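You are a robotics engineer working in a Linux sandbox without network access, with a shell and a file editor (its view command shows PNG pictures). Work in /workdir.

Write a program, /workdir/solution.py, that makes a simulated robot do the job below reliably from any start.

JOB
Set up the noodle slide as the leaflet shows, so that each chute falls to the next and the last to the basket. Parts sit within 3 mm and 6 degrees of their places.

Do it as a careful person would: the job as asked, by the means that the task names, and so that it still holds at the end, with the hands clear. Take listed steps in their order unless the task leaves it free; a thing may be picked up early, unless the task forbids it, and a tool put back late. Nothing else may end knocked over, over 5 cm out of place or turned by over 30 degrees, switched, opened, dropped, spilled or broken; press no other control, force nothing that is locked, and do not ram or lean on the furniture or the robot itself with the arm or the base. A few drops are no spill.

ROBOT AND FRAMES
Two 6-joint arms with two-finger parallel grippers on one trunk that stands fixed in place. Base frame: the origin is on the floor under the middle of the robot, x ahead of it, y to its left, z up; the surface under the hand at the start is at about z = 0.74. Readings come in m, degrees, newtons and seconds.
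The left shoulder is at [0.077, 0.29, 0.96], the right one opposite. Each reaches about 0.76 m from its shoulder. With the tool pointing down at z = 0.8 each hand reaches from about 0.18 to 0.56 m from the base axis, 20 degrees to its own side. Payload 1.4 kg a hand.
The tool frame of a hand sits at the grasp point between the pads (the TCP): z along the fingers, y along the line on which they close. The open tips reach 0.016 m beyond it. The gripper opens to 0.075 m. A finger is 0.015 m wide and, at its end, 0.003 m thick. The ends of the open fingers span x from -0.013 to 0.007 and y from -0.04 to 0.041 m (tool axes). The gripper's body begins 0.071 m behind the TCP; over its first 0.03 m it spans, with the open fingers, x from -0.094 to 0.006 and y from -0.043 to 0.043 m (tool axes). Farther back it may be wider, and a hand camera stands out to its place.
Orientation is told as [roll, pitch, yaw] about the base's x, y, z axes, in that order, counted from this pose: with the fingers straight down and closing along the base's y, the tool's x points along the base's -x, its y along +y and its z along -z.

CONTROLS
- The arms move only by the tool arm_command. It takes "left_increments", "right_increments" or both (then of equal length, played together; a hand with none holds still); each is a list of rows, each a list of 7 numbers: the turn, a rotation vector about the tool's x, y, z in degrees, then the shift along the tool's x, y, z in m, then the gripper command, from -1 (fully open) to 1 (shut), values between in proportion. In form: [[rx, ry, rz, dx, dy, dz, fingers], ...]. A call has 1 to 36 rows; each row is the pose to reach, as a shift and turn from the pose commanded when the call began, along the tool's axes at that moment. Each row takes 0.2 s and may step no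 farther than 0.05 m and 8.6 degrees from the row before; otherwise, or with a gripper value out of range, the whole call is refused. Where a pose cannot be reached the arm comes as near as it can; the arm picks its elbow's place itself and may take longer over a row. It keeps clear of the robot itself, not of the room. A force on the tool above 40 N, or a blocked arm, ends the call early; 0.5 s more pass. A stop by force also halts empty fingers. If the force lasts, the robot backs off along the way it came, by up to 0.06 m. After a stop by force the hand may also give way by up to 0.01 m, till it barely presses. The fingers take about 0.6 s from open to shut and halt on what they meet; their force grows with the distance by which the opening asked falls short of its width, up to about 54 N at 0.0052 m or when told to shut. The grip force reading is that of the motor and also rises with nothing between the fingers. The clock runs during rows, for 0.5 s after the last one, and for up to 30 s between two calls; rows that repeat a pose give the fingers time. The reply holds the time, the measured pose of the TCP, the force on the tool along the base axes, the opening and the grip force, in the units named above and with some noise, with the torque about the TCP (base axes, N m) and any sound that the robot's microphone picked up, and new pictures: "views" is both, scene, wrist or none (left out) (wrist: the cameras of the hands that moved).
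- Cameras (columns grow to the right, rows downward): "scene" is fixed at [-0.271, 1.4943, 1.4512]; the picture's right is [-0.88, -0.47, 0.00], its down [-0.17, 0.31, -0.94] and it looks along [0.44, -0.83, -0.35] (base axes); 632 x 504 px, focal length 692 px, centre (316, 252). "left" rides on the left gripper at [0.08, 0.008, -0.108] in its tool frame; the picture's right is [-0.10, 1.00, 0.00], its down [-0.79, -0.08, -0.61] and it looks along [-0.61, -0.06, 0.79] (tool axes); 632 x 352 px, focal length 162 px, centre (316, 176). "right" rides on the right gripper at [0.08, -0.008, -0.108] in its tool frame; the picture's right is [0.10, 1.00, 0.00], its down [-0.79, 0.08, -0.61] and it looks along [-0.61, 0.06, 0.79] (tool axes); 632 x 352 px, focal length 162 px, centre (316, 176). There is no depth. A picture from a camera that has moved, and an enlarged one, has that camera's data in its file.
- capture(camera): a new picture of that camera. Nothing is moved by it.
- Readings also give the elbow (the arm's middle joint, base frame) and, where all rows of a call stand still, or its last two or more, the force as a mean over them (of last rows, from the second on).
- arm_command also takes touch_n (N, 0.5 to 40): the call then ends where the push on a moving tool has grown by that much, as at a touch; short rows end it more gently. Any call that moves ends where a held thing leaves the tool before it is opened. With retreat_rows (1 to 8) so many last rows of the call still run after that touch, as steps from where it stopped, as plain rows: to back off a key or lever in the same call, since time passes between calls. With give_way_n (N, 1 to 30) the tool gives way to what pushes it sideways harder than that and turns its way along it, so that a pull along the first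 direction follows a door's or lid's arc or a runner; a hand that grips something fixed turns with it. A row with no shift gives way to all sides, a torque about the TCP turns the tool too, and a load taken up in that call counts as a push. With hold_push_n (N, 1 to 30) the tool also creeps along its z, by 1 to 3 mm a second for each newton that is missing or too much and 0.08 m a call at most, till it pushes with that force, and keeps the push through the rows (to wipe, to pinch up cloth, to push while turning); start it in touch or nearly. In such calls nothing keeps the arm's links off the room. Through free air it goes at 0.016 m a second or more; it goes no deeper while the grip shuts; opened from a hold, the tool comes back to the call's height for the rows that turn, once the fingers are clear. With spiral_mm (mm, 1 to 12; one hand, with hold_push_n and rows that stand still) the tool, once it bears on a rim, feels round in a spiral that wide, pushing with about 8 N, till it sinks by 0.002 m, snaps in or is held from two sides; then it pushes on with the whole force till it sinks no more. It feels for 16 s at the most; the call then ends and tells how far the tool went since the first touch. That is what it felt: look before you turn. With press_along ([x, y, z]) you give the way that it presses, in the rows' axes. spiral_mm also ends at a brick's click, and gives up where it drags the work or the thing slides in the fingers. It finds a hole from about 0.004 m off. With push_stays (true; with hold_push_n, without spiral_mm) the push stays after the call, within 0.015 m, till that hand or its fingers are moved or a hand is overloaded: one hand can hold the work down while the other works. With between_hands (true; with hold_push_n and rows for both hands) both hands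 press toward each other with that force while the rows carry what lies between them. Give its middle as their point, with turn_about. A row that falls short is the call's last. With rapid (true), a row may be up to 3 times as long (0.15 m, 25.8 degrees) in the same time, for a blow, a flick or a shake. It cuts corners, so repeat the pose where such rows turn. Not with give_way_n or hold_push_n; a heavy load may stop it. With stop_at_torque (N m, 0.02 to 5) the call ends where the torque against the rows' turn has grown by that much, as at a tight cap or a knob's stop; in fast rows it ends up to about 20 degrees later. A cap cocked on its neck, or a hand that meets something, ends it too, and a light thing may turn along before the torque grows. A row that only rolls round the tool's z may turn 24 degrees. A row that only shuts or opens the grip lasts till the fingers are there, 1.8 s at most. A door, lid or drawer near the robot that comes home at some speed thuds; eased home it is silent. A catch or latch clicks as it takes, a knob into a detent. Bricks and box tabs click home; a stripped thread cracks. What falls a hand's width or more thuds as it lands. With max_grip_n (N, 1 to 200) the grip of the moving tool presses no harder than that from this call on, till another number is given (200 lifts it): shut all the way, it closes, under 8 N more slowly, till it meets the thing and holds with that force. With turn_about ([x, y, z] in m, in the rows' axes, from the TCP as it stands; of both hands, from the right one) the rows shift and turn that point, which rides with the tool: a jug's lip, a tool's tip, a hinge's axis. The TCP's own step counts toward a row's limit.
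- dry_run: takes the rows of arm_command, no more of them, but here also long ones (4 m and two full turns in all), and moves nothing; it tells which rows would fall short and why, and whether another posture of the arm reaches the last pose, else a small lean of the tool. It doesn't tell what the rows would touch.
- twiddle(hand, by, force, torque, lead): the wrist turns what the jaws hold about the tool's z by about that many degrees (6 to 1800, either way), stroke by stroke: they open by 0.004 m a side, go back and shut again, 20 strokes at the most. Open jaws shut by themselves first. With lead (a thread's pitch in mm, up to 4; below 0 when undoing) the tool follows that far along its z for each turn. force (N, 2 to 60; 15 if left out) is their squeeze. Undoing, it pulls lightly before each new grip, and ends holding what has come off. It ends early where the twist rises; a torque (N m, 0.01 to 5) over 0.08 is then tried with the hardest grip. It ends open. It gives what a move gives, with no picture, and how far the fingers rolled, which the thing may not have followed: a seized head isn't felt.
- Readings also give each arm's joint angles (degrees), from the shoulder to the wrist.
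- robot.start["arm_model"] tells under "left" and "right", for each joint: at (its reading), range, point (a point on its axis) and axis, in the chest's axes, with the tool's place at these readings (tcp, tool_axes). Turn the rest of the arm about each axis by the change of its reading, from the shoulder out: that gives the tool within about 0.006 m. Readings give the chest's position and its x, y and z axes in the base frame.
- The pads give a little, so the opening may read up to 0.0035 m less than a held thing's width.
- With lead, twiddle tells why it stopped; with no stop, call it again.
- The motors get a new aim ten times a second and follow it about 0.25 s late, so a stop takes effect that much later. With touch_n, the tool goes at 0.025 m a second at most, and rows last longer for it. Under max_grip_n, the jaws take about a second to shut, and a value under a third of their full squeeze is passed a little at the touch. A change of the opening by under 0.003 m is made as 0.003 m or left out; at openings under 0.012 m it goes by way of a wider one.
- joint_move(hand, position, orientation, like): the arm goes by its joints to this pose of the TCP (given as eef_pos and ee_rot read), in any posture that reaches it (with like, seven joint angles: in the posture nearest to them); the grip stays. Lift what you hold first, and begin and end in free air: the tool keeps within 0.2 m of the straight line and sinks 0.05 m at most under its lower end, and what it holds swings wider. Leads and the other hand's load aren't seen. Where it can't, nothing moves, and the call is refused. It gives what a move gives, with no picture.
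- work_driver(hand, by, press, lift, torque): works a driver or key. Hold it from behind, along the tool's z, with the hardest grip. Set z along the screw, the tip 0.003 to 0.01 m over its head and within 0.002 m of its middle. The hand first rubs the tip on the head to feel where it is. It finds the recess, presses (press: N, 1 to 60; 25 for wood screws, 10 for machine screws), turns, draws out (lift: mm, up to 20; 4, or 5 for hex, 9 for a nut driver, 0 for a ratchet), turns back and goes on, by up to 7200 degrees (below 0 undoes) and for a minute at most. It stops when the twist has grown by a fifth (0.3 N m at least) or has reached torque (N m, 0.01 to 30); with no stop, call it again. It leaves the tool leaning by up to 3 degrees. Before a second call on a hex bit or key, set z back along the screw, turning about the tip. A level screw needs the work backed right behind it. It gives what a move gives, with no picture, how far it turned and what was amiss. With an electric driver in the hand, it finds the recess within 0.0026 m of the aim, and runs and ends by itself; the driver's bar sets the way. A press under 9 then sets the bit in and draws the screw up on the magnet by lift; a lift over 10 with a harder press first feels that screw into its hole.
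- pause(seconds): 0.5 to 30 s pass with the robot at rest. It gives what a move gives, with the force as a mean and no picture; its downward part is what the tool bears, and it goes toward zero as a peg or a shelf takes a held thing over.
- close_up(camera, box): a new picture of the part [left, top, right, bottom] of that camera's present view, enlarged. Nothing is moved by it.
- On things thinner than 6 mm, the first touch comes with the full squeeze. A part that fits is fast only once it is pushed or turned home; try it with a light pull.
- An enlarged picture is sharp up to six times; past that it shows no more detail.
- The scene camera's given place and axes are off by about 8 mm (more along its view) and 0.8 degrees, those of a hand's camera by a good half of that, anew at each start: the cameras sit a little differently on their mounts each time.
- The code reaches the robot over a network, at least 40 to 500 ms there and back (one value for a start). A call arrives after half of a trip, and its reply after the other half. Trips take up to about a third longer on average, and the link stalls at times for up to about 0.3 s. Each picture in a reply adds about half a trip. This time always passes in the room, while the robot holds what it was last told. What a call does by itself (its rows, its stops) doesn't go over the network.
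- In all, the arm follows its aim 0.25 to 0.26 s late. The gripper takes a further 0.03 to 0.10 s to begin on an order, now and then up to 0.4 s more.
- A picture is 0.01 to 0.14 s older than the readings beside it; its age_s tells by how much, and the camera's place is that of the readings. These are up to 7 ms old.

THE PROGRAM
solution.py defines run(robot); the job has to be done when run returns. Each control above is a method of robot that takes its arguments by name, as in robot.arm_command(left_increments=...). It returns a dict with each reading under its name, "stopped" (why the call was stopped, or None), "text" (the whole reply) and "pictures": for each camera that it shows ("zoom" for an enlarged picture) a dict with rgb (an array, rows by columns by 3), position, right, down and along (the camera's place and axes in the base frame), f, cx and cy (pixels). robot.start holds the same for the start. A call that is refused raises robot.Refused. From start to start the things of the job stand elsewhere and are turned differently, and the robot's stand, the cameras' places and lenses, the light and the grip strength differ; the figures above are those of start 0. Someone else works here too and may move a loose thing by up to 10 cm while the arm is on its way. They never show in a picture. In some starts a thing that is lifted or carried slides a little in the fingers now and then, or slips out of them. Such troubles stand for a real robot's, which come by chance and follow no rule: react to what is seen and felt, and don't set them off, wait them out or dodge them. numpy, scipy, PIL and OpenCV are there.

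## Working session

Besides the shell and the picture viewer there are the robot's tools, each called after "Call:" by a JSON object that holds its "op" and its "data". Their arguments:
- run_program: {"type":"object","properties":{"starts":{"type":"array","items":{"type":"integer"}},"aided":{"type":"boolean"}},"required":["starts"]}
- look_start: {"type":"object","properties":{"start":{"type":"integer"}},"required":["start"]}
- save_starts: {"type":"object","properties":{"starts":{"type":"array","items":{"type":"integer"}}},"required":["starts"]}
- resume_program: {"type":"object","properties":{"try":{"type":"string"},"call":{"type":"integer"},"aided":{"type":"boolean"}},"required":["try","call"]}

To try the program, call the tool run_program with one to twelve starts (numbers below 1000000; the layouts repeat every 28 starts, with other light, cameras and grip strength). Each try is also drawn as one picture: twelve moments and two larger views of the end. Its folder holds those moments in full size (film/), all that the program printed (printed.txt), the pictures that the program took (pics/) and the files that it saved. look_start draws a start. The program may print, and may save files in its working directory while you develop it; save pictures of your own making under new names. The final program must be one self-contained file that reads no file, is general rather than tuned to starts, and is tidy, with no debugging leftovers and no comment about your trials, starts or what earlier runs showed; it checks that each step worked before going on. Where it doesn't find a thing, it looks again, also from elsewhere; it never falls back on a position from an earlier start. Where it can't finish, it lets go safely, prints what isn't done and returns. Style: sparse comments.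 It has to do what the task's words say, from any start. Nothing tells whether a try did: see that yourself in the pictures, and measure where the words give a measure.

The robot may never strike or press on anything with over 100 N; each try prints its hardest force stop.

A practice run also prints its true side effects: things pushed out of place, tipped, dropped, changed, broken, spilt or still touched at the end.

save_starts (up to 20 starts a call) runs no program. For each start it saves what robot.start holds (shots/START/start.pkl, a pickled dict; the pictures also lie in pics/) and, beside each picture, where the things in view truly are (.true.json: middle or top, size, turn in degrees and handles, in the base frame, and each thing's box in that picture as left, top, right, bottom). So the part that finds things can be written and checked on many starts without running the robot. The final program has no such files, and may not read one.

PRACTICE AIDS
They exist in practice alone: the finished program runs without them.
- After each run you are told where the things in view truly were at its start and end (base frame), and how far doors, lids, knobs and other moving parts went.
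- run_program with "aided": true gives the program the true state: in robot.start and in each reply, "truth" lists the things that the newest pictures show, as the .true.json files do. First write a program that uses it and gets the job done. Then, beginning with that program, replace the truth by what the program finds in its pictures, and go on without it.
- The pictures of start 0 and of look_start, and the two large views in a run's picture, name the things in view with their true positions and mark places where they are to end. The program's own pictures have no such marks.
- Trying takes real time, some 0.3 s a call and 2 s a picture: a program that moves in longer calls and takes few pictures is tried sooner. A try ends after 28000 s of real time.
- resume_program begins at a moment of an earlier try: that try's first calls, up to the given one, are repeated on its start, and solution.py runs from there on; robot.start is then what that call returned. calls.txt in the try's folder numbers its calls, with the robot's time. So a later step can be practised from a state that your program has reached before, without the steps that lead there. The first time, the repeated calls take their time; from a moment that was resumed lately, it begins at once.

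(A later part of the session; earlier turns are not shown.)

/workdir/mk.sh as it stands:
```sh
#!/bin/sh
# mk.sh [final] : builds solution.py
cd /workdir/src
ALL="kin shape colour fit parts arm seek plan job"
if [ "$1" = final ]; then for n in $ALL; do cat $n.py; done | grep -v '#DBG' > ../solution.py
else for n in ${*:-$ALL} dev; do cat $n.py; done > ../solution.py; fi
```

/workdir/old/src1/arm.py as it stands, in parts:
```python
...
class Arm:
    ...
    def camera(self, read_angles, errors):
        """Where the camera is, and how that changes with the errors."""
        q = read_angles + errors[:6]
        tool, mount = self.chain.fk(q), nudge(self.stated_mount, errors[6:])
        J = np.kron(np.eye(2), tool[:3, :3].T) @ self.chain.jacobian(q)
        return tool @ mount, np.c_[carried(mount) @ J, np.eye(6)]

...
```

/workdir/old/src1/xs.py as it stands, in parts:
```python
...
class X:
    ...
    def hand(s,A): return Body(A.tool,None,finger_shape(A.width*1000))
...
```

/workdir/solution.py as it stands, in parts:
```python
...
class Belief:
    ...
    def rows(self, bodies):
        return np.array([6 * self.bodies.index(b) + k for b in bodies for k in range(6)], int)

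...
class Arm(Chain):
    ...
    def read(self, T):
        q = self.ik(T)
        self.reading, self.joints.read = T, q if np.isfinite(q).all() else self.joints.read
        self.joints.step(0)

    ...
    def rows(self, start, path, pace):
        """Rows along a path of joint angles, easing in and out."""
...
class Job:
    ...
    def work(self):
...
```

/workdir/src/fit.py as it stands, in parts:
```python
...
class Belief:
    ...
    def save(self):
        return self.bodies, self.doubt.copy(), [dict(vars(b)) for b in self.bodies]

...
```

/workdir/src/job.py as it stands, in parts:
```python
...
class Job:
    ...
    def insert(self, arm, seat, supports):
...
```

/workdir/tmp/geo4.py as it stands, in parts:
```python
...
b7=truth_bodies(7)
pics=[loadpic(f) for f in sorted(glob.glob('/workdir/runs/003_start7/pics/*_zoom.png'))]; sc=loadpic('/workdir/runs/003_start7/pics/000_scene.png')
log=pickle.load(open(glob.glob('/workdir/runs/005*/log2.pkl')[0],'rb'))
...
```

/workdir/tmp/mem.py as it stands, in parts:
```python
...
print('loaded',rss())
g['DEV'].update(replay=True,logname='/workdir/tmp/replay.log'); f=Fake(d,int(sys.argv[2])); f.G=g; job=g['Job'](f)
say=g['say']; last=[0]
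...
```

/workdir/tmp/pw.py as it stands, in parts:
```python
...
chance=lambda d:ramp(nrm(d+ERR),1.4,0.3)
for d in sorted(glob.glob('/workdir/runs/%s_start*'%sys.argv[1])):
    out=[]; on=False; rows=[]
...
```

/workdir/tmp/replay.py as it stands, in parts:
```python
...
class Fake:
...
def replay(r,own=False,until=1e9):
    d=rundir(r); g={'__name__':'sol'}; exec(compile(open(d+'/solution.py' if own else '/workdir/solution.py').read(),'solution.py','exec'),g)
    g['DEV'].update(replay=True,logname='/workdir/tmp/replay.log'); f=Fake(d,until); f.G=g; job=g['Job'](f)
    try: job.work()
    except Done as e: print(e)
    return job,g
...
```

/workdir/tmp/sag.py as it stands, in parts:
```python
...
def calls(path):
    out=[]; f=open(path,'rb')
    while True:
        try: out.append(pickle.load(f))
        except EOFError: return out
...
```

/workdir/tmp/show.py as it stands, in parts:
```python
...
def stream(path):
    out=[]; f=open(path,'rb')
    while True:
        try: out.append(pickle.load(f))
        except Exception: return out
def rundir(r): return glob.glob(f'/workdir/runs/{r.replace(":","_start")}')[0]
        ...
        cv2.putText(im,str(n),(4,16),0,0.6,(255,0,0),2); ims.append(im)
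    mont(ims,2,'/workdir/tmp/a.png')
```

```bash
cd /workdir; N=90 W=130 ./lg 035:144 60 260 'put|BLOCKED|pressed|measured|SETBACK|step|PICK'
```

```text
66 put pump slot 0.19
73 measured 0.94/666 0.97/1691 [0.1 0.1 0.1 0.1 0.1 0.1] ERR(-0 -1 1 y-1 t2/2)
84 measured 0.91/576 0.94/941 [0.1 0.1 0.1 0.1 0.1 0.1] ERR(-0 -1 1 y-1 t0/0)
88 step 14.5 [-0.6 0.1 16.4 0.1 0.2 0.3] [0.3 -0.2 3.6]
89 step 11.5 [1. -0. 15.3 0.2 -0.1 0.3] [-3. -1.6 6.8]
90 step 8.5 [0.7 1. 14.5 0.2 -0.3 0.3] [-0.4 0.4 11.6]
91 pressed [1. 0.8 14. 0.3 -0.4 0.2] 14.22
91 BLOCKED [0.04 0.33] [0. 0.]
96 measured 0.93/573 0.95/938 [0.1 0.1 0.1 0.1 0.1 0.1] ERR(-0 -0 1 y-1 t1/1)
112 step 14.5 [-0.5 -0.3 16.3 -0.2 0. 0.] [0.6 1.7 4.7]
113 step 11.5 [1. -2.2 15.3 -0.8 -0.4 0.] [1.3 2. 9.5]
114 pressed [1.4 -2.3 15.2 -0.8 -0.5 -0.1] 15.61
114 BLOCKED [-0.6 -0.76] [0. 0.]
122 measured 0.92/569 0.95/948 [0.1 0.1 0.1 0.1 0.1 0.1] ERR(0 -1 1 y-1 t1/1)
135 step 17.5 [-0. 0.8 16.7 0.2 0. 0.1] [-0.1 0.2 1.7]
136 step 14.5 [1.6 1.6 15.8 0.1 -0.3 0.1] [-6.4 -2.9 5.9]
137 pressed [1.7 1.3 15.7 0.2 -0.3 0.] 15.89
137 BLOCKED [0.51 -0.3] [0. 0.]
143 measured 0.92/570 0.94/941 [0.1 0.1 0.1 0.1 0.1 0.1] ERR(-1 -0 0 y-1 t0/0)
148 step 14.5 [0.6 1. 16.2 -0.1 -0.3 0.] [-1.8 -1.3 4.4]
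149 step 11.5 [1.7 1.5 14.9 -0.1 -0.4 -0.1] [-6.5 -4.1 8.7]
150 pressed [1.8 1.2 15. -0.1 -0.5 -0.1] 15.22
150 BLOCKED [-0.94 1.35] [0. 0.]
161 measured 0.94/568 0.95/949 [0.1 0.1 0.1 0.1 0.1 0.1] ERR(-1 -1 1 y-1 t0/0)
167 step 14.5 [0.9 -0.2 16.3 0.2 -0.3 -0.] [-1. -0.2 3.5]
168 step 11.5 [2.3 0.2 15.3 0.3 -0.7 0.1] [-4.2 -1.1 6.5]
169 pressed [2.7 0.2 15.1 0.3 -0.7 0.1] 15.44
169 BLOCKED [1.39 0.61] [0. 0.]
174 measured 0.94/567 0.94/946 [0.1 0.1 0.1 0.1 0.1 0.1] ERR(-1 -1 0 y-1 t0/0)
178 step 14.5 [0.2 -0.5 16.2 0.2 -0.1 0.3] [-3.1 -2. 3.8]
179 step 11.5 [2.4 0. 15.2 0.2 -0.5 0.4] [-6.4 -1.9 7.5]
180 pressed [2.6 -0.2 15. 0.2 -0.5 0.4] 15.22
180 BLOCKED [-1.48 0.] [0. 0.]
181 SETBACK the pump does not go in 
182 put pump slot 0.19
190 measured 0.94/645 0.98/1710 [0.1 0.1 0.1 0.1 0.1 0.1] ERR(-1 -1 0 y-1 t1/1)
195 measured 0.93/559 0.95/944 [0.1 0.1 0.1 0.1 0.1 0.1] ERR(-0 -0 1 y-1 t0/0)
200 step 14.5 [-0.4 0.3 16.6 -0.2 -0.2 0.1] [-0.2 -1.6 3.]
201 step 11.5 [-0.1 -0. 15.5 -0.4 -0.3 -0.] [-1.2 0. 6.4]
202 step 8.5 [4.7 1.5 14.7 -0.1 -1.5 -0.2] [-1.4 -0.4 5.9]
203 pressed [5. 1.2 14.3 -0.1 -1.6 -0.2] 15.0
203 BLOCKED [0.1 0.03] [0. 0.]
210 measured 0.96/557 0.95/950 [0.1 0.1 0.1 0.1 0.1 0.1] ERR(-1 -1 1 y-1 t0/0)
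213 step 14.5 [0.9 0.2 15.2 0. -0.1 -0.] [0.5 0.3 1.3]
214 step 11.5 [1.1 -0.1 12.3 0. -0.2 -0.1] [0.5 0.5 0.4]
215 step 8.5 [0.7 -0.2 8.3 0. -0.1 -0.] [1. 1.3 0.5]
216 step 5.5 [0.2 -0.8 6. 0. -0.1 -0.1] [0. -0.4 0.9]
217 step 2.5 [0.4 -0.6 2.5 0. -0.1 -0.1] [-1. -0.3 0.2]
218 step -0.5 [0.4 -1.1 0.4 0. -0. -0.1] [-4.1 -2. 3.6]
219 pressed [0.6 -1.4 0.1 0. -0.1 -0.2] 0.17
222 measured 0.90/325 0.97/1009 [0.1 0.1 0.1 0.1 0.1 0.1] ERR(-1 -1 0 y-1 t0/0)
222 pressed [0.9 -0.3 0.5 0.2 0.1 0.1] 0.54
232 PICK 1 basket left 0.56 (543 469 746 y90 t1) lean 23.11 56.0 False
240 put basket slot 0.84
248 measured 0.97/1235 0.95/1758 [0.1 0.1 0.1 0.1 0.1 0.1] ERR(-0 1 1 y-1 t4/3)
253 measured 0.99/1023 0.94/1250 [0.1 0.1 0.1 0.1 0.1 0.1] ERR(-1 0 1 y-0 t0/0)
255 step 14.5 [0.5 -0.1 13.6 0.2 -0.1 -0.4] [0.3 1.4 1.8]
256 step 11.5 [-0. 0.2 10.3 0.3 -0.1 -0.3] [-4.6 3.9 0.6]
257 step 8.5 [0.5 -0.3 8.5 0.2 -0.1 -0.3] [-0.1 -0.3 1.5]
258 step 5.5 [0.3 -0.4 5.4 0.1 -0.1 -0.2] [-0.2 1.3 1.9]
259 step 2.5 [0.4 -0.2 2.8 0.1 -0.1 -0.2] [-0.2 1.2 2.]
260 step -0.5 [0.2 -0.2 1.4 0.1 -0.1 -0.2] [0.3 -0.1 5.2]
```

```bash
cd /workdir; cat > tmp/ends.py <<'EOF'
# ends.py RUN [starts] : last scene zoom of each start -> tmp/a.png
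import sys,glob,os,cv2,numpy as np
from PIL import Image
sys.path.insert(0,'/workdir/tmp')
ds=sorted(glob.glob('/workdir/runs/%s_start*'%sys.argv[1]),key=lambda d:int(d.split('start')[-1])); ims=[]
for d in ds:
    s=d.split('start')[-1]
    if sys.argv[2:] and s not in sys.argv[2:]: continue
    fs=sorted(glob.glob(d+'/pics/*_zoom.png'),key=lambda f:int(os.path.basename(f).split('_')[0]))
    im=cv2.resize(np.array(Image.open(fs[-1]).convert('RGB')),(424,338),interpolation=cv2.INTER_AREA)
    cv2.putText(im,s,(4,20),0,0.7,(255,0,0),2); ims.append(im)
while len(ims)%3: ims.append(ims[0]*0)
Image.fromarray(np.vstack([np.hstack(ims[i:i+3]) for i in range(0,len(ims),3)])).save('/workdir/tmp/a.png')
EOF
python3 tmp/ends.py 035 140 141 142 143 144 147 148 149 150
```

```text
(no output)
```

View /workdir/tmp/a.png

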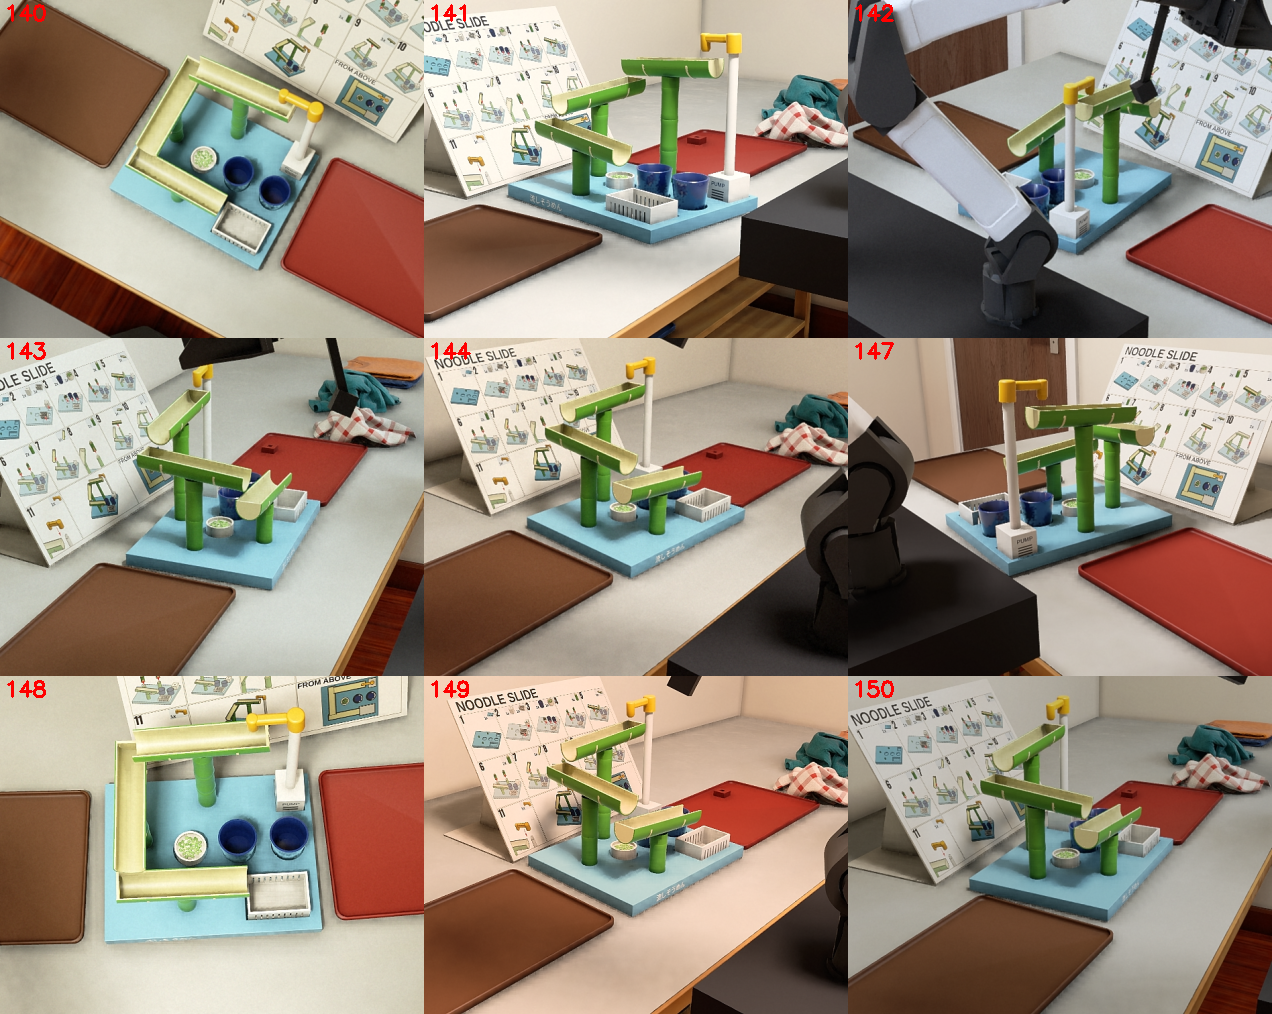

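```bash
cd /workdir; cat src/kin.py src/shape.py; ./mk.sh final; wc solution.py; python3 -m pyflakes solution.py 2>&1 | head; awk 'length>130' solution.py | wc -l; awk '{print length}' solution.py | sort -n | tail -3; ./mk.sh
```

```text
"""Sets up the noodle slide: finds the parts by their shapes, then fits them one by one."""
import contextlib
import math

import cv2
import numpy as np
from numpy.linalg import inv
from scipy import ndimage, spatial
from scipy.sparse import csgraph
from scipy.spatial.transform import Rotation

# ---------------------------------------------------------------- geometry

rad, deg = np.radians, np.degrees
EX, EY, EZ = np.eye(3)
TOOL_DOWN = np.diag([-1.0, 1.0, -1.0])
CORNERS = np.array([(x, y, z) for x in (-1, 1) for y in (-1, 1) for z in (-1, 1)])


def rot(v):
    v = np.asarray(v, float)
    return Rotation.from_rotvec(v.reshape(-1, 3)).as_matrix().reshape(v.shape[:-1] + (3, 3))


def about(axis, angle):
    return rot(np.multiply.outer(angle, axis))


def rotvec(T):
    return Rotation.from_matrix(T[..., :3, :3]).as_rotvec()


def pose(R=np.eye(3), p=(0, 0, 0)):
    T = np.zeros(np.broadcast_shapes(np.shape(R)[:-2], np.shape(p)[:-1]) + (4, 4))
    T[..., :3, :3], T[..., :3, 3], T[..., 3, 3] = R, p, 1
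    return T


def shift(x=0.0, y=0.0, z=0.0):
    return pose(p=(x, y, z))


def upright(p, yaw=0.0):
    return pose(about(EZ, yaw), p)


def apply(T, P):
    return np.asarray(P, float) @ T[..., :3, :3].swapaxes(-1, -2) + (T[..., None, :3, 3] if T.ndim > 2 else T[:3, 3])


def norm(v):
    return np.linalg.norm(v, axis=-1)


def unit(v):
    return np.asarray(v, float) / np.maximum(norm(v)[..., None], 1e-12)


def ramp(x, zero, one):
    return np.clip((x - zero) / (one - zero), 0, 1)


def wrap(a, period=2 * math.pi):
    return (a + period / 2) % period - period / 2


def yaw_of(T):
    return np.arctan2(T[..., 1, 0] - T[..., 0, 1], T[..., 0, 0] + T[..., 1, 1])


def tilt_of(T):
    return np.arccos(np.clip(T[..., 2, 2], -1, 1))


def moved(T, d):
    return pose(T[..., :3, :3], T[..., :3, 3] + d)


def nudge(T, d):
    return T @ pose(rot(d[..., 3:]), d[..., :3])


def offset(A, B):
    D = inv(A) @ B
    return np.concatenate([D[..., :3, 3], rotvec(D)], -1)


def misfit(T, seat):
    """Shift and turn from the seat to T, in the room's axes."""
    return np.r_[T[:3, 3] - seat[:3, 3], rotvec(T[:3, :3] @ seat[:3, :3].T)]


def displaced(T, d):
    return pose(rot(d[3:]) @ T[:3, :3], T[:3, 3] + d[:3])


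def blend(A, B, s):
    return nudge(A, np.multiply.outer(s, offset(A, B)))


def hand_axes(heading, lean, side_lean=0.0):
    """Fingers down, leant forward by `lean`, forward being `heading`."""
    return about(EZ, heading) @ about(EX, side_lean) @ about(-EY, lean) @ TOOL_DOWN


def grid(*axes):
    return np.stack(np.meshgrid(*axes, indexing='ij'), -1).reshape(-1, len(axes))


# -------------------------------------------------------------- kinematics

class Chain:
    """One arm. Angles in radians; zero is upper arm upright, forearm and tool level."""
    UPPER, FORE, FORE_BEND = 0.264, math.hypot(0.245, 0.06), math.atan2(0.245, 0.06)
    LINK, TOOL, OFFSET, SHOULDER = 0.074, 0.1663, 0.044, 0.02
    LOW = rad([-148, -88, -70, -88, -88, -118])
    HIGH = rad([148, 118, 85, 88, 88, 118])
    AXES = np.array([EZ, EY, EY, EY, -EZ, EX])
    POINTS = np.array([[0, 0, 0], [0.02, 0, 0], [0.02, 0, 0.264], [0.265, 0, 0.324],
                       [0.339, 0, 0.324], [0.339, 0, 0.324]])
    HOME = pose(np.array([[0, 0, 1.0], [0, 1, 0], [-1, 0, 0]]), (0.5053, 0, 0.28))

    def __init__(self, sign):
        self.root = np.array([0.06, 0.3 * sign, 0.96])

    def links(self, q):
        T, out = pose(p=self.root), []
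        for axis, point, angle in zip(self.AXES, self.POINTS, np.moveaxis(q, -1, 0)):
            R = about(axis, angle)
            T = T @ pose(R, point - R @ point)
            out.append(T)
        return out

    def fk(self, q):
        return self.links(q)[-1] @ self.HOME

    def jacobian(self, q):
        """The tool's motion, in its own axes, for each joint's."""
        links = self.links(q)
        local = inv(links[-1] @ self.HOME) @ links
        axes = np.einsum('nij,nj->ni', local[:, :3, :3], self.AXES)
        points = apply(local, self.POINTS[:, None])[:, 0]
        return np.c_[np.cross(points, axes), axes].T

    def ik(self, T, longest=np.inf):
        """Joint angles for tool poses; not numbers beyond the arm's length, unless `longest` holds the elbow bent."""
        x, y, z, p = np.moveaxis(T[..., :3, :], -1, 0)
        wx, wy, wz = np.moveaxis(p - self.TOOL * z - self.OFFSET * x - self.root, -1, 0)
        q1 = np.arctan2(wy, wx)
        c, s = np.cos(q1), np.sin(q1)
        q5 = np.arcsin(np.clip(s * z[..., 0] - c * z[..., 1], -1, 1))
        pitch = np.arctan2(-z[..., 2], c * z[..., 0] + s * z[..., 1])
        r, h = np.hypot(wx, wy) - self.SHOULDER - self.LINK * np.cos(pitch), wz + self.LINK * np.sin(pitch)
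        k = (r * r + h * h - self.UPPER ** 2 - self.FORE ** 2) / (2 * self.UPPER * self.FORE)
        k = np.minimum(k, longest)
        bend = np.arccos(np.where(np.abs(k) < 1, k, np.nan))
        q2 = np.arctan2(r, h) - np.arctan2(self.FORE * np.sin(bend), self.UPPER + self.FORE * k)
        q3 = bend - self.FORE_BEND
        up = np.stack([c * np.sin(pitch), s * np.sin(pitch), np.cos(pitch)], -1)
        q6 = np.arctan2((y * up).sum(-1), -(x * up).sum(-1))
        return np.stack([q1, q2, q3, wrap(pitch - q2 - q3), q5, q6], -1)

    def margin(self, q):
        return np.nan_to_num(np.minimum(q - self.LOW, self.HIGH - q).min(-1), nan=-1.0)


# ------------------------------------------------------------------ shapes

PAINTS = 10
OTHER, GREEN, CREAM, WHITE, BLUE, NAVY, YELLOW, RED, BROWN, BLACK = range(PAINTS)


class Shape:
    """Triangles, which hide things, and edges, which are sought in pictures."""

    def __init__(self, *lofts, sharp=True):
        self.tris, self.paint, self.ends, self.normals, self.inward, self.sides = (
            np.concatenate(column) for column in zip(*lofts))
        bend = (self.normals[:, 0] * self.normals[:, 1]).sum(1)
        self.crease = (bend < math.cos(rad(28))) & sharp | (self.sides[:, 0] != self.sides[:, 1])
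        self.points = np.unique(self.tris.reshape(-1, 3), axis=0)
        self.low, self.high = self.points.min(0), self.points.max(0)
        self.middle = (self.low + self.high) / 2


def loft(rings, paint, ghost=()):
    """Skin over rings (mm). Ghost bands only lend their direction to the edges."""
    A = np.asarray(rings, float) / 1000
    B = np.roll(A, -1, 1)
    bands, n = len(A) - 1, A.shape[1]
    paint = np.asarray(paint)
    paint = np.broadcast_to(paint[:, None] if paint.ndim == 1 else paint, (bands, n))
    normal = unit(np.cross(B[1:] - A[:-1], A[1:] - B[:-1]))
    centre = (A[:-1] + B[:-1] + A[1:] + B[1:]) / 4
    real = np.array([k not in ghost for k in range(bands)])
    tris = np.concatenate([np.stack([A[:-1], B[:-1], B[1:]], 2)[real],
                           np.stack([A[:-1], B[1:], A[1:]], 2)[real]]).reshape(-1, 3, 3)
    tri_paint = np.concatenate([paint[real]] * 2).ravel()
    solid = norm(np.cross(tris[:, 1] - tris[:, 0], tris[:, 2] - tris[:, 0])) > 1e-10

    def pairs(F):
        F = F.reshape(bands, n, -1)
        both = [np.stack([F[:-1], F[1:]], 2), np.stack([np.roll(F, 1, 1), F], 2)[real]]
        return np.concatenate(both).reshape(-1, 2, F.shape[-1])

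    ends = np.concatenate([np.stack([A[1:-1], B[1:-1]], 2), np.stack([A[:-1], A[1:]], 2)[real]]).reshape(-1, 2, 3)
    along = unit(ends[:, 1] - ends[:, 0])[:, None]
    inward = pairs(centre) - ends[:, :1]
    inward = unit(inward - along * (inward * along).sum(2, keepdims=True))
    keep = norm(ends[:, 1] - ends[:, 0]) > 1e-5
    return tris[solid], tri_paint[solid], ends[keep], pairs(normal)[keep], inward[keep], pairs(paint)[keep, :, 0]


def turned(profile, paint, at=(0, 0), ghost=(), n=32):
    a = np.arange(n) * 2 * math.pi / n
    return loft([np.c_[at[0] + r * np.cos(a), at[1] + r * np.sin(a), np.full(n, z)] for r, z in profile], paint, ghost)


def squared(profile, paint, at=(0, 0), ghost=()):
    corners = ((1, -1), (1, 1), (-1, 1), (-1, -1))
    return loft([[(at[0] + i * x, at[1] + j * y, z) for i, j in corners] for x, y, z in profile], paint, ghost)


def peg(half, foot, top, paint, around, at=(0, 0)):
    tip, neck = half - 1.5, top - 2.3
    profile = [(half + 1, half + 1, foot), (half, half, foot), (half, half, neck), (tip, tip, top), (0, 0, top)]
    return squared(profile, [around] + [paint] * 3, at, ghost=[0])


def pierced(outer, holes, z, paint):
    """A level face (mm) with convex holes."""
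    points = np.concatenate([outer] + holes)
    tris = points[spatial.Delaunay(points).simplices]
    for hole in holes:
        tris = tris[spatial.Delaunay(hole).find_simplex(tris.mean(1)) < 0]
    tris = np.concatenate([tris, np.full((len(tris), 3, 1), z)], 2) / 1000
    none = np.zeros((0, 2, 3))
    return tris, np.full(len(tris), paint), none, none, none, np.zeros((0, 2), int)


def cast(origin, rays, tris):
    """Nearest triangle along each ray: its distance in ray lengths, and its index."""
    a, b, c = (tris[:, i] - origin for i in range(3))
    planes = np.stack([np.cross(a, b), np.cross(b, c), np.cross(c, a)])
    volume = (planes[0] * c).sum(1)
    u, v, w = rays.astype(np.float32) @ (planes * np.where(volume < 0, -1, 1)[:, None]).transpose(0, 2, 1).astype(np.float32)
    inside = (u >= 0) & (v >= 0) & (w >= 0) & (np.abs(volume) > 1e-13)
    reach = np.where(inside, np.abs(volume).astype(np.float32) / np.maximum(u + v + w, 1e-20), np.inf)
    nearest = reach.argmin(1)
    return reach[np.arange(len(rays)), nearest], nearest


def solid(half_x, half_y, bottom, top, corner=0.0, at=(0, 0), frame=np.eye(4)):
    """A block (mm) with rounded upright corners, for keeping clear of."""
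    return (frame @ pose(p=np.r_[at, (bottom + top) / 2] / 1000),
            np.array([half_x, half_y, (top - bottom) / 2]) / 1000, corner / 1000)


def rod(radius, bottom, top, at=(0, 0)):
    return solid(radius, radius, bottom, top, radius, at)


def cans(centres, radii):
    """Solids that hold these balls."""
    return [(pose(p=centre), np.full(3, radius), radius) for centre, radius in zip(centres, radii)]


def placed(solids, T):
    return [(T @ frame, half, corner) for frame, half, corner in solids]


def distance(points, block):
    frame, half, corner = block
    q = np.abs((points - frame[:3, 3]) @ frame[:3, :3]) - half
    x, y, z = q[..., 0] + corner, q[..., 1] + corner, q[..., 2]
    flat = np.hypot(np.maximum(x, 0), np.maximum(y, 0)) + np.minimum(np.maximum(x, y), 0) - corner
    return np.hypot(np.maximum(flat, 0), np.maximum(z, 0)) + np.minimum(np.maximum(flat, z), 0)


def clearance(centres, radii, solids, most=0.03):
    """The least gap between each row of balls and the solids."""
    least, middle = np.full(len(centres), most), centres.mean(1)
    size = (norm(centres - middle[:, None]) + radii).max(1)
    for block in solids:
        near = np.flatnonzero((distance(middle, block) - size < least) & (least > -0.005))
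        least[near] = np.minimum(least[near], (distance(centres[near], block) - radii).min(1))
    return least
  2139  13570 111009 solution.py
python3.13: No module named pyflakes
28
145
145
146
```

```bash
cd /workdir; N=8 W=170 ./lg 035:143 150 160 'aim|PICK|inspect|close|wide|tight|SETBACK'; N=8 W=170 ./lg 035:143 790 830 'aim|PICK|inspect|close|wide|tight|SETBACK|find chute';echo; N=12 W=210 ./lg 035:150 540 612 'aim|PICK|inspect|close|wide|tight|SETBACK|find post'; echo; N=8 W=170 ./lg 035:151 395 436 'aim|PICK|inspect|close|wide|tight|SETBACK|find chute'; grep -h remeasured -B2 runs/035_*/log.txt | grep -E 'measured' | sed -E 's/^\[([0-9]+) p[0-9]+ [0-9]+s\] +/\1 /; s/\[.*\]//' | paste - - | awk '{print $1,$3,$(NF-4),$(NF-3),$(NF-2),$(NF-1),$NF}' | head -0;  grep -h 'in hand [2-9]' runs/035_*/log.txt | grep -c SLID; grep -h 'in hand [2-9]' runs/035_*/log.txt | grep SLID | cut -d']' -f2- | cut -c1-100 | head
```

```text
152 aim 1 basket left 0.36 (536 429 746 y93 t0) lean 30.23 56.0 False
156 inspect 1.0 233 [-1.9 -0.5 -2.9 0.2 -0.3 -0.6] (537 427 743 y92 t0) ERR(-3 -2 -2 y0 t1/0)
157 PICK 1 basket left 0.36 (537 427 743 y92 t1) lean 30.54 56.0 False
159 wide 0.35 0.27
159 close 0.35 234 [-1.2 2.7 -0.9 -0.1 0.1 0.2] (534 426 742 y92 t0) ERR(-57 12 -3 y-1 t0/0)
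159 SETBACK the basket is not seen clearly 
793 inspect 0.97 365 [0.9 7.2 2.7 -2.1 -1.1 -0.8] (612 262 747 y-89 t1) ERR(11 -1 2 y-1 t1/0)
794 aim 11 middle chute left 0.9 (456 256 747 y-88 t0) lean 22.57 41.0 False
796 tight 0.26 0.22
796 wide 0.74 0.73
796 inspect 0.74 384 [-5.2 -39.6 -18.6 -5.7 0.5 -0.2] (416 260 728 y-88 t5) ERR(-34 5 -17 y-0 t5/0)
796 SETBACK the chute is not where it was 
826 find chute 0.93(455 257 746 y-88 t0)* 0.90(603 264 743 y-88 t1)*
826 aim 11 middle chute left 0.3 (603 264 743 y-88 t1) lean 22.93 41.0 False

575 SETBACK no post within reach 
606 find post 0.90(658 -179 740 y6 t0)*
606 aim 12 post right 0.84 (658 -179 740 y6 t0) lean 52.3 26.0 False
608 inspect 0.92 109 [1. -1. 0. -0.3 -0.8 5.9] (659 -180 740 y12 t1) ERR(0 -1 1 y-0 t1/0)
608 PICK 12 post right 0.98 (659 -180 741 y12 t1) lean 52.93 26.0 False
610 close 0.93 117 [-0.6 -0.6 -0. 0.4 0.4 0.2] (658 -181 741 y13 t0) ERR(-0 -2 1 y0 t0/0)

395 aim 8 lowest chute left 0.02 (528 297 747 y-91 t2) lean 10.35 40.0 False
399 inspect 0.86 361 [-0.2 -0.4 -1. -2.8 -0.2 -0.1] (528 297 746 y-91 t1) ERR(-4 1 1 y-0 t1/0)
400 PICK 8 lowest chute left 0.02 (528 297 745 y-91 t1) lean 10.63 40.0 False
402 wide 0.16 0.16
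402 close 0.35 289 [0.8 22.4 -2.8 -5. -1.6 3.8] (550 296 742 y-88 t6) ERR(-53 1 -2 y3 t6/0)
402 SETBACK the chute is not seen clearly 
432 find chute 0.95(553 389 747 y-88 t3)* 0.95(454 298 747 y-91 t1)* 0.85(602 296 744 y-91 t1)* 0.61(552 410 748 y90 t7)
432 aim 8 lowest chute left 0.02 (454 298 747 y-91 t1) lean 10.02 40.0 False
11
   in hand 5 [0.46 0.61 0.61] 9 0.8 SLID [-0.8  0.   2.8 -0.6  1.2 -0.1]
   in hand 3 [0.4  0.59 0.6 ] 9 0.78 SLID [-0.9  0.  -0.9 -1.   2.3 -0.6]
   in hand 5 [0.59 0.55 0.54] 9 0.75 SLID [-0.2 -0.1  1.3 -0.2 -0.2 -0. ]
   in hand 3 [0.6  0.56 0.56] 9 0.75 SLID [-0.1 -0.1 -1.2 -0.   2.1 -0. ]
   in hand 3 [0.56 0.53 0.53] 9 0.74 SLID [-0.  -0.2 -0.4 -0.1  1.3  0.3]
   in hand 5 [0.68 0.64 0.64] 9 0.78 SLID [ 0.2  0.3  0.2 -0.9 -1.5 -0.8]
   in hand 5 [0.55 0.5  0.5 ] 33 0.7 SLID [-0.  -0.   1.   0.2  1.3  0.1]
   in hand 5 [0.13 0.68 0.68] 9 0.9 SLID [-3.9  0.   5.6 -0.5 15.5 -1. ]
   in hand 3 [0.54 0.6  0.6 ] 9 0.81 SLID [-0.6  0.1 -0.4  0.4  1.3 -0.1]
   in hand 3 [0.61 0.56 0.57] 13 0.81 SLID [-24.5   0.4  -6.   -0.4   8.5  -0.5]
```

```bash
cd /workdir; grep -E 'in hand [35] .*(15\.5|-24\.5)' runs/035_*/log.txt | cut -c1-40; for k in '15\.5' '-24\.5'; do grep -h -E -B3 -A5 "in hand [35] .*$k" runs/035_*/log.txt | sed -E 's/^\[([0-9]+) p[0-9]+ [0-9]+s\] +/\1 /; s/ +/ /g' | cut -c1-150; echo; done; N=12 ./lg 035:143 786 797; cd tmp; python3 show.py 035:143 792 793 796
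```

```text
runs/035_start147/log.txt:[732 p326 1594
runs/035_start148/log.txt:[697 p309 1585
726 go left 1 0.02 (235 54 1035 y-15 t126)
732 in hand 1 [0.47 0.51 0.51] 8 0.79 SLID [ 6.1 0.7 -5.8 2.7 -17.8 0.7]
732 measured 0.22/497 0.92/716 0.97/128 0.94/683 [0.1 0.2 0.1 0.6 0.2 0.7] 
732 in hand 5 [0.13 0.68 0.68] 9 0.9 SLID [-3.9 0. 5.6 -0.5 15.5 -1. ]
732 remeasured 0.90/514 0.92/716 0.97/128 0.94/680 
733 rehearse 22.0 [-1.8 -0.1 21.4 -0.4 1.1 0.4] False [2.6 1.6 2.3]
734 rehearse 16.5 [ 0.9 0.6 16.6 0.2 -0.3 0.2] False [2.1 1.3 0.5]
735 rehearse 16.5 [-0.5 -0.2 17.7 0.1 -0.1 -0.3] True [1.1 0.5 0.6]
738 in hand 1 [0.54 0.48 0.49] 27 0.62 [ 0.6 -0.1 -0.9 -0.6 0.2 0.2]

694 pressed [-0.4 0.7 -1. 0.3 -0.2 0.1] -0.97
697 in hand 1 [0.77 0.69 0.7 ] 3 0.95 [-0. -0.1 0. -0.1 0.2 0.1]
697 measured 0.74/238 0.97/113 0.98/312 [0.2 0.2 0.2 0.1 0.1 1.1] ERR(1 -0 1 y1 t0/0)
697 in hand 3 [0.61 0.56 0.57] 13 0.81 SLID [-24.5 0.4 -6. -0.4 8.5 -0.5]
697 remeasured 0.78/72 0.97/115 0.99/310 ERR(-4 -6 -25 y0 t9/0)
697 pressed [ 5.6 5.6 -24.5 6.3 -6.1 -0.3] -23.75
702 snug/proud 0.65 0.65 [-0.3 0.3 0.3 -0.1 0.2 -0.4]
702 stock riser 0.82 398
702 seated? riser [-0.3 0.3 0.3 -0.1 0.2 -0.7] 0.81 396 ERR(1 1 1 y-0 t0/0)

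789 snug/proud 0.76 0.76 [-0.2 -0.2 0.5 0. -0.1 -0.5]
789 stock post 0.93 405
789 seated? post [-0.1 -0.2 0.4 0. -0. -1.1] 0.94 403 ERR(0 -0 1 y-1 t0/0)
789 aim 11 middle chute left 0.36 (604 262 744 y-88 t1) lean 22.95 41.0 False
789 go left 1 0.02 (350 435 1173 y25 t105)
790 go right 1 0.02 (350 -435 1173 y-25 t105)
791 go left 1 0.02 (584 264 880 y-4 t165)
793 inspect 0.97 365 [0.9 7.2 2.7 -2.1 -1.1 -0.8] (612 262 747 y-89 t1) ERR(11 -1 2 y-1 t1/0)
794 near chute 0.0 1
794 aim 11 middle chute left 0.9 (456 256 747 y-88 t0) lean 22.57 41.0 False
794 go left 1 0.02 (436 259 880 y173 t180)
796 tight 0.26 0.22
```

View /workdir/tmp/a.png

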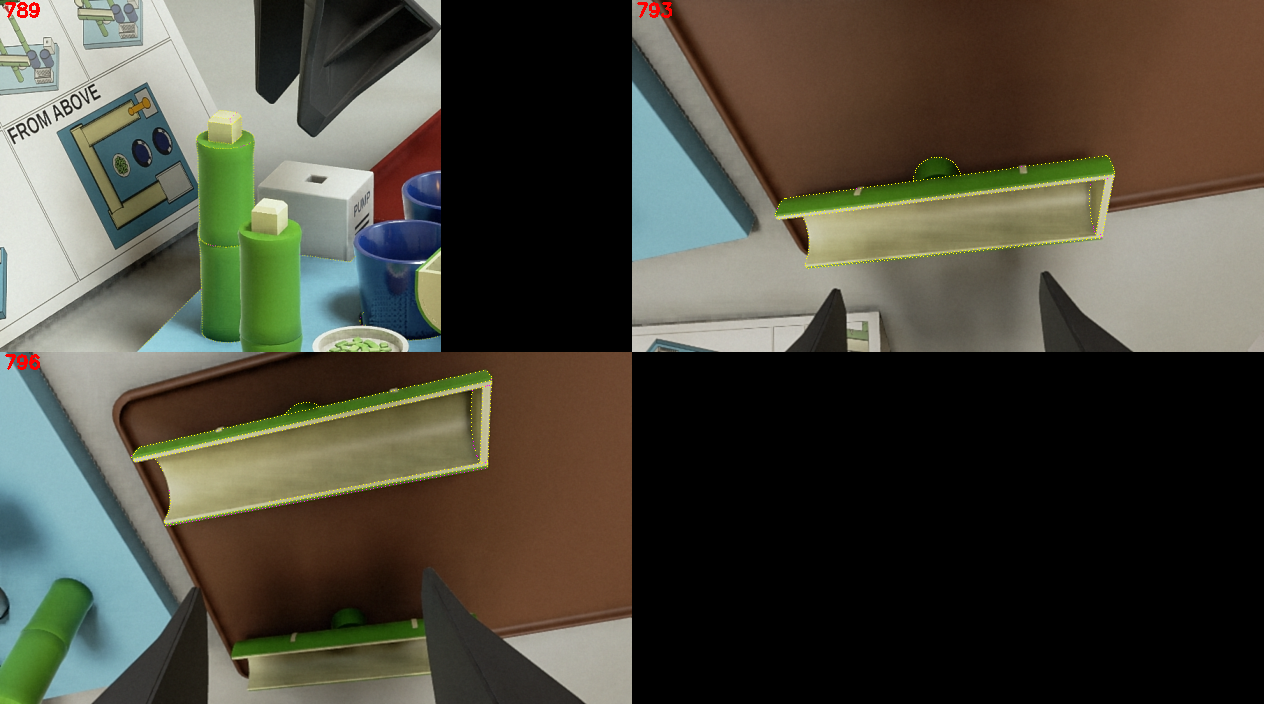

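```bash
cd /workdir; N=70 W=165 ./lg 035:143 660 789 'put|PICK|measured|in hand|close|inspect|lookouts|seated|BLOCKED|go left'
```

```text
661 in hand 1 [0.74 0.69 0.69] 3 0.85 [0. -0. 0.4 0.1 0.1 -0.]
661 measured 0.86/1299 0.95/239 0.97/673 [0.1 0.1 0.1 0.2 0.1 0.7] ERR(1 0 0 y-1 t1/1)
674 in hand 1 [0.74 0.69 0.69] 3 0.85 [0. -0. 0.4 0.2 0.1 -0.]
674 BLOCKED [0.72 -1.7] [0. 0.]
679 in hand 1 [0.75 0.7 0.7] 3 0.86 [0. -0. 0.4 0.2 0. -0.]
679 measured 0.86/1294 0.97/230 0.98/666 [0.1 0.1 0.1 0.2 0.1 0.7] ERR(1 0 1 y-1 t0/1)
697 in hand 1 [0.74 0.69 0.69] 3 0.83 [0. -0. 0.2 0.2 0. -0.]
700 in hand 1 [0.73 0.69 0.69] 3 0.82 [0. -0. 0.2 0.2 0. -0.]
700 measured 0.85/1311 0.96/199 0.96/693 [0.1 0.2 0.1 0.2 0.1 1.3] ERR(1 1 -0 y0 t1/1)
705 seated? lowest chute [-0. -0.4 0. -0.6 -0.2 1.4] 0.86 1152 ERR(0 1 1 y0 t1/0)
706 go left 1 0.02 (350 435 1173 y25 t105)
709 inspect 0.9 116 [-0.8 2.7 1.4 -0.2 0.4 -42.] (432 -343 748 y3 t0) ERR(-5 3 3 y2 t0/0)
710 PICK 9 post right 0.16 (432 -343 749 y2 t0) lean 37.2 26.0 False
712 close 0.98 161 [0.6 -2. -1.9 0.5 -0.1 0.] (433 -345 747 y2 t0) ERR(-5 1 1 y0 t0/0)
717 put post slot 0.19
718 lookouts 105 [1. 1.] (np.float64(3.5), np.float64(1.0), np.float64(1.0), array([-298., 108., 45.]))
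718 go left 1 0.02 (359 217 870 y15 t126)
724 in hand 1 [0.65 0.6 0.6] 3 0.91 [0.3 -0.1 -0.3 -0.2 -0.9 0.1]
724 measured 0.94/322 0.93/456 0.96/904 [0.1 0.2 0.1 0.2 0.2 1.1] ERR(1 0 1 y-1 t0/1)
729 in hand 1 [0.64 0.59 0.58] 3 0.9 [-0.5 -0. 0.4 -0. -0.4 0.]
729 measured 0.92/271 0.96/375 0.97/471 [0.1 0.1 0.1 0.2 0.2 0.9] ERR(1 1 0 y-0 t0/0)
742 in hand 1 [0.58 0.53 0.53] 3 0.84 [-0.5 0. 0.5 -0.1 -0.5 -0.]
745 in hand 1 [0.6 0.55 0.54] 3 0.87 [-0.4 -0.1 0.4 -0.1 -0.6 -0.1]
745 measured 0.89/315 0.95/271 0.98/439 [0.1 0.1 0.1 0.2 0.2 1.6] ERR(1 -0 0 y-1 t0/1)
750 seated? post [-0.3 -0.6 0.3 -0.3 -0. -0.9] 0.95 453 ERR(1 1 0 y-1 t0/0)
750 go left 1 0.02 (350 435 1173 y25 t105)
753 inspect 0.89 124 [-2.8 -1.1 1.2 -0. 0.1 0.8] (431 -286 748 y1 t0) ERR(-7 -0 3 y-0 t0/0)
754 PICK 10 post right 0.33 (431 -286 749 y1 t0) lean 44.76 26.0 False
756 close 0.95 164 [0.9 -0.2 -2.1 0.2 -0.2 0.4] (432 -286 747 y2 t0) ERR(-6 -0 1 y-0 t0/0)
761 put post slot 0.13
762 lookouts 120 [1. 1.] (np.float64(3.0), np.float64(1.0), np.float64(1.1), array([-379., 67., 110.]))
762 go left 1 0.02 (339 108 916 y25 t134)
768 in hand 1 [0.65 0.6 0.6] 3 0.94 [0.4 -0. -0.6 -0.3 -0.6 0.2]
768 measured 0.97/349 0.96/325 0.98/576 [0.1 0.2 0.1 0.2 0.2 1.3] ERR(1 -1 1 y-1 t1/1)
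773 in hand 1 [0.67 0.61 0.61] 3 0.97 [0. -0. 0. -0.2 -0.5 0.1]
773 measured 0.96/289 0.92/228 0.96/224 [0.1 0.1 0.1 0.2 0.2 1.] ERR(1 0 1 y-0 t1/0)
781 in hand 1 [0.62 0.57 0.57] 3 0.88 [-0.5 0.1 0.5 -0.1 -0.6 0.1]
784 in hand 1 [0.65 0.6 0.6] 3 0.91 [-0.3 0. 0.3 -0.1 -0.7 0.1]
784 measured 0.92/274 0.96/135 0.99/211 [0.1 0.2 0.1 0.2 0.2 1.7] ERR(0 -0 0 y-0 t0/0)
789 seated? post [-0.1 -0.2 0.4 0. -0. -1.1] 0.94 403 ERR(0 -0 1 y-1 t0/0)
789 go left 1 0.02 (350 435 1173 y25 t105)
```

```bash
cd /workdir/tmp; cat > rp2.py <<'EOF'
from replay import *
d=rundir(sys.argv[1]); g={'__name__':'sol'}; exec(compile(open(d+'/solution.py').read(),'solution.py','exec'),g)
g['DEV'].update(replay=True,logname='/workdir/tmp/replay.log'); f=Fake(d,int(sys.argv[2])); f.G=g; job=g['Job'](f)
look=g['Job'].look; prev={}
def look2(self,views,sought,reaches):
    look(self,views,sought,reaches)
    for a in self.arms:
        e=np.r_[np.degrees(a.joints.error)]; m=g['mmdeg'](g['offset'](a.mount,a.eye.camera.T))
        if np.abs(e-prev.get(a.side,0)).max()>0.3:
            sd=np.degrees(np.sqrt(np.diag(self.belief.doubt)[self.belief.rows([a.joints])]))
            print(f.n,a.side,e.round(1),sd.round(2),m,'hand',g['mmdeg'](g['offset'](np.eye(4),a.hand.T)),[s.kind.name for s in sought],reaches,flush=True); prev[a.side]=e
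g['Job'].look=look2
try: job.work()
except Done as e: print(e)
EOF
timeout 570 python3 rp2.py 035:143 830 2>&1 | grep -E 'left|diverg|end' | sed -E 's/ +/ /g' | cut -c1-200 | tail -30
```

```text
4 left [-0.2 -0.2 -0.3 4. -1.1 0.7] [1.47 1.33 1.53 0.97 0.65 1.87] [-0.2 3.6 -1.8 0.2 0.1 0.1] hand [-0.1 -0. -0.1 -0. 0. 0. ] ['base'] (60, 30, 12, 4)
6 left [ 0.1 0.1 -0.7 4.1 -0.9 2.3] [1.45 0.64 1.12 0.87 0.36 1.28] [-1.3 1.6 -4.4 0.1 -0.3 0. ] hand [ 0.1 0.1 0. 0. 0. -0.1] ['base'] (40, 16, 6, 3)
8 left [ 0.1 0.9 -1.3 4.3 -0.9 2.3] [1.43 0.51 1.03 0.82 0.24 0.81] [-2.2 1. -6. -0.3 -0. 0.3] hand [ 0.1 -0.1 1.2 -0.1 -0. -0. ] ['base'] (40, 16, 6, 3)
10 left [ 0. 0.2 0.7 3.5 -0.7 1.1] [1.41 0.42 0.51 0.3 0.23 0.59] [-3. 1.1 -9.6 -0.5 0.1 0.2] hand [ 0.9 -0.1 0.8 0.1 0.2 0.1] ['base'] (40, 16, 6, 3)
12 left [ 0.2 0.1 0.7 3.5 -0.8 0.7] [1.4 0.38 0.48 0.3 0.23 0.54] [-3.5 0.7 -9.8 -0.6 0.1 0.2] hand [ 0.3 -0.9 0. 0.1 -0. 0.2] ['base'] (40, 16, 6, 3)
17 left [ 0.8 0.6 0.5 3.3 -0.8 1.1] [0.76 0.31 0.45 0.28 0.2 0.39] [ -3.4 3.7 -10.7 -0.5 0.3 -0.1] hand [ 0. -0. 0. 0. -0. 0.] ['base'] (60, 30, 12, 4)
21 left [ 1.2 0.6 0.5 3.3 -0.8 1.1] [0.35 0.3 0.45 0.28 0.2 0.38] [ -3.4 3.7 -10.7 -0.5 0.3 -0.1] hand [ 0. -0. 0. 0. -0. 0.] ['base'] (40, 16, 6, 3)
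23 left [ 0.8 0.7 0.4 3.3 -0.8 1. ] [0.25 0.3 0.44 0.28 0.2 0.37] [ -3.6 3.7 -10.6 -0.5 0.3 -0. ] hand [ 0. -0. 0. 0. -0. 0.] ['base'] (40, 16, 6, 3)
36 left [ 0.8 0.9 0.1 3.4 -0.6 1.2] [0.21 0.25 0.38 0.25 0.18 0.34] [ -3.4 3.5 -10.8 -0.6 0.3 -0.1] hand [-0.9 -0.4 -0.6 0.2 -0.4 -0.1] ['base'] (16, 8, 3)
40 left [ 0.8 0.8 0.1 3.7 -0.3 1.1] [0.21 0.23 0.35 0.23 0.16 0.32] [ -3.7 2.7 -10.9 -1. 0.5 0. ] hand [-0.8 -0.3 -0.6 0.3 -0.4 -0.2] ['base'] (16, 8, 3)
73 left [ 0.7 1.2 -0.3 4. -0.5 0.7] [0.13 0.17 0.29 0.2 0.13 0.3 ] [ -3.5 2.8 -11.6 -1.2 0.2 -0.1] hand [ 2. -1.6 -0.3 0.4 0.5 0.5] ['base'] (24, 10, 5, 3)
230 left [ 0.8 0.9 0.1 4.1 -0.4 0.7] [0.09 0.12 0.2 0.16 0.1 0.29] [ -4.4 2.4 -11. -1.4 0.3 -0. ] hand [ 0. 1.5 2.2 0. -0. -0. ] ['basket', 'base'] (24, 10, 5, 3)
518 left [ 1. 0.6 0.4 3.8 -0.5 0.8] [0.06 0.09 0.15 0.13 0.07 0.28] [ -4.4 2.1 -10.7 -1.1 0.3 -0.1] hand [-2.4 1.2 -1.6 -0.5 0.4 -0. ] ['post', 'base'] (24, 10, 5, 3)
end
```

```bash
cd /workdir/tmp; python3 -c "
from show import *
d=rundir('035:143'); c=stream(d+'/calls.pkl'); sn=stream(d+'/snaps.pkl')
np.set_printoptions(precision=3,suppress=True,linewidth=200)
for i in range(790,799):
    n,kw,r=c[i]
    if n=='arm_command': print(i,list(kw)[0],len(list(kw.values())[0]),r['left_eef_pos'],r['left_ee_rot'],r['left_joint angles'],r['left_ft_force'],r['time_s'])
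    else:
        p=r['pictures']['zoom']; print(i,kw,np.array(p['position']),np.array(p['along']),p['f'],p['cx'],p['cy'],p.get('age_s'))
        for t in (list(r['truth'].values())[0] if isinstance(r['truth'],dict) else r['truth']):
            if isinstance(t,dict) and 'chute' in t['name']: print('     ',t['centre'],t.get('box'))
for s in sn:
    if s[0] in (793,796): print(s[0],s[1][:3,3],s[1][:3,2],[(k,P[:3,3]) for k,P,x in s[6] if x])
"
```

```text
790 left_increments 22 [0.355, 0.4299, 1.1889] [-6.8, -78.5, 30.7] [-24.1, -35.6, 0.0, 114.8, 22.3, 89.6, 1.3] [1.1, -1.5, -2.3] 1940.4
791 right_increments 26 [0.3549, 0.4298, 1.1897] [-6.9, -78.6, 30.8] [-24.2, -35.6, 0.0, 114.7, 22.3, 89.6, 1.3] [1.0, -0.5, -0.1] 1946.5
792 left_increments 22 [0.5994, 0.2525, 0.8826] [-0.8, -18.9, -3.4] [4.8, 64.1, 0.0, 28.4, 68.5, 89.6, 1.3] [1.3, -0.5, -2.6] 1951.8
793 {'camera': 'left', 'box': [197, 44, 446, 183]} [0.49  0.268 0.96 ] [ 0.829 -0.12  -0.546] 410.4 302.1 334.3 0.04
      [0.468, 0.251, 0.77] None
      [0.444, 0.009, 0.837] None
      [0.616, 0.255, 0.77] None
794 {'camera': 'left', 'box': [46, 0, 528, 269]} [0.491 0.268 0.964] [ 0.834 -0.121 -0.539] 212.1 353.9 230.3 0.045
      [0.468, 0.251, 0.77] None
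      [0.444, 0.009, 0.837] None
      [0.616, 0.255, 0.77] None
795 left_increments 11 [0.4504, 0.2484, 0.8837] [-0.6, -4.2, -5.8] [7.2, 35.3, 0.0, 79.6, 60.8, 89.5, 1.4] [4.4, 0.0, -0.4] 1958.0
796 {'camera': 'left', 'box': [208, 75, 432, 199]} [0.364 0.266 0.986] [ 0.657 -0.135 -0.742] 457.2 304.7 286.0 0.027
      [0.468, 0.251, 0.77] None
      [0.444, 0.009, 0.837] None
      [0.616, 0.255, 0.77] None
797 left_increments 20 [0.3563, 0.4288, 1.1903] [-2.9, -78.7, 26.3] [-23.7, -35.4, 0.0, 114.4, 22.3, 89.7, 0.5] [1.7, 0.4, 2.0] 1972.6
798 right_increments 5 [0.3563, 0.4288, 1.1903] [-2.9, -78.7, 26.3] [-23.7, -35.4, 0.0, 114.4, 22.3, 89.7, 0.5] [0.7, 0.3, 0.4] 1974.5
793 [0.471 0.275 0.968] [ 0.793 -0.101 -0.6  ] [('chute', array([0.611, 0.262, 0.747]))]
796 [0.35  0.271 1.   ] [ 0.609 -0.116 -0.785] [('chute', array([0.416, 0.26 , 0.728]))]
```

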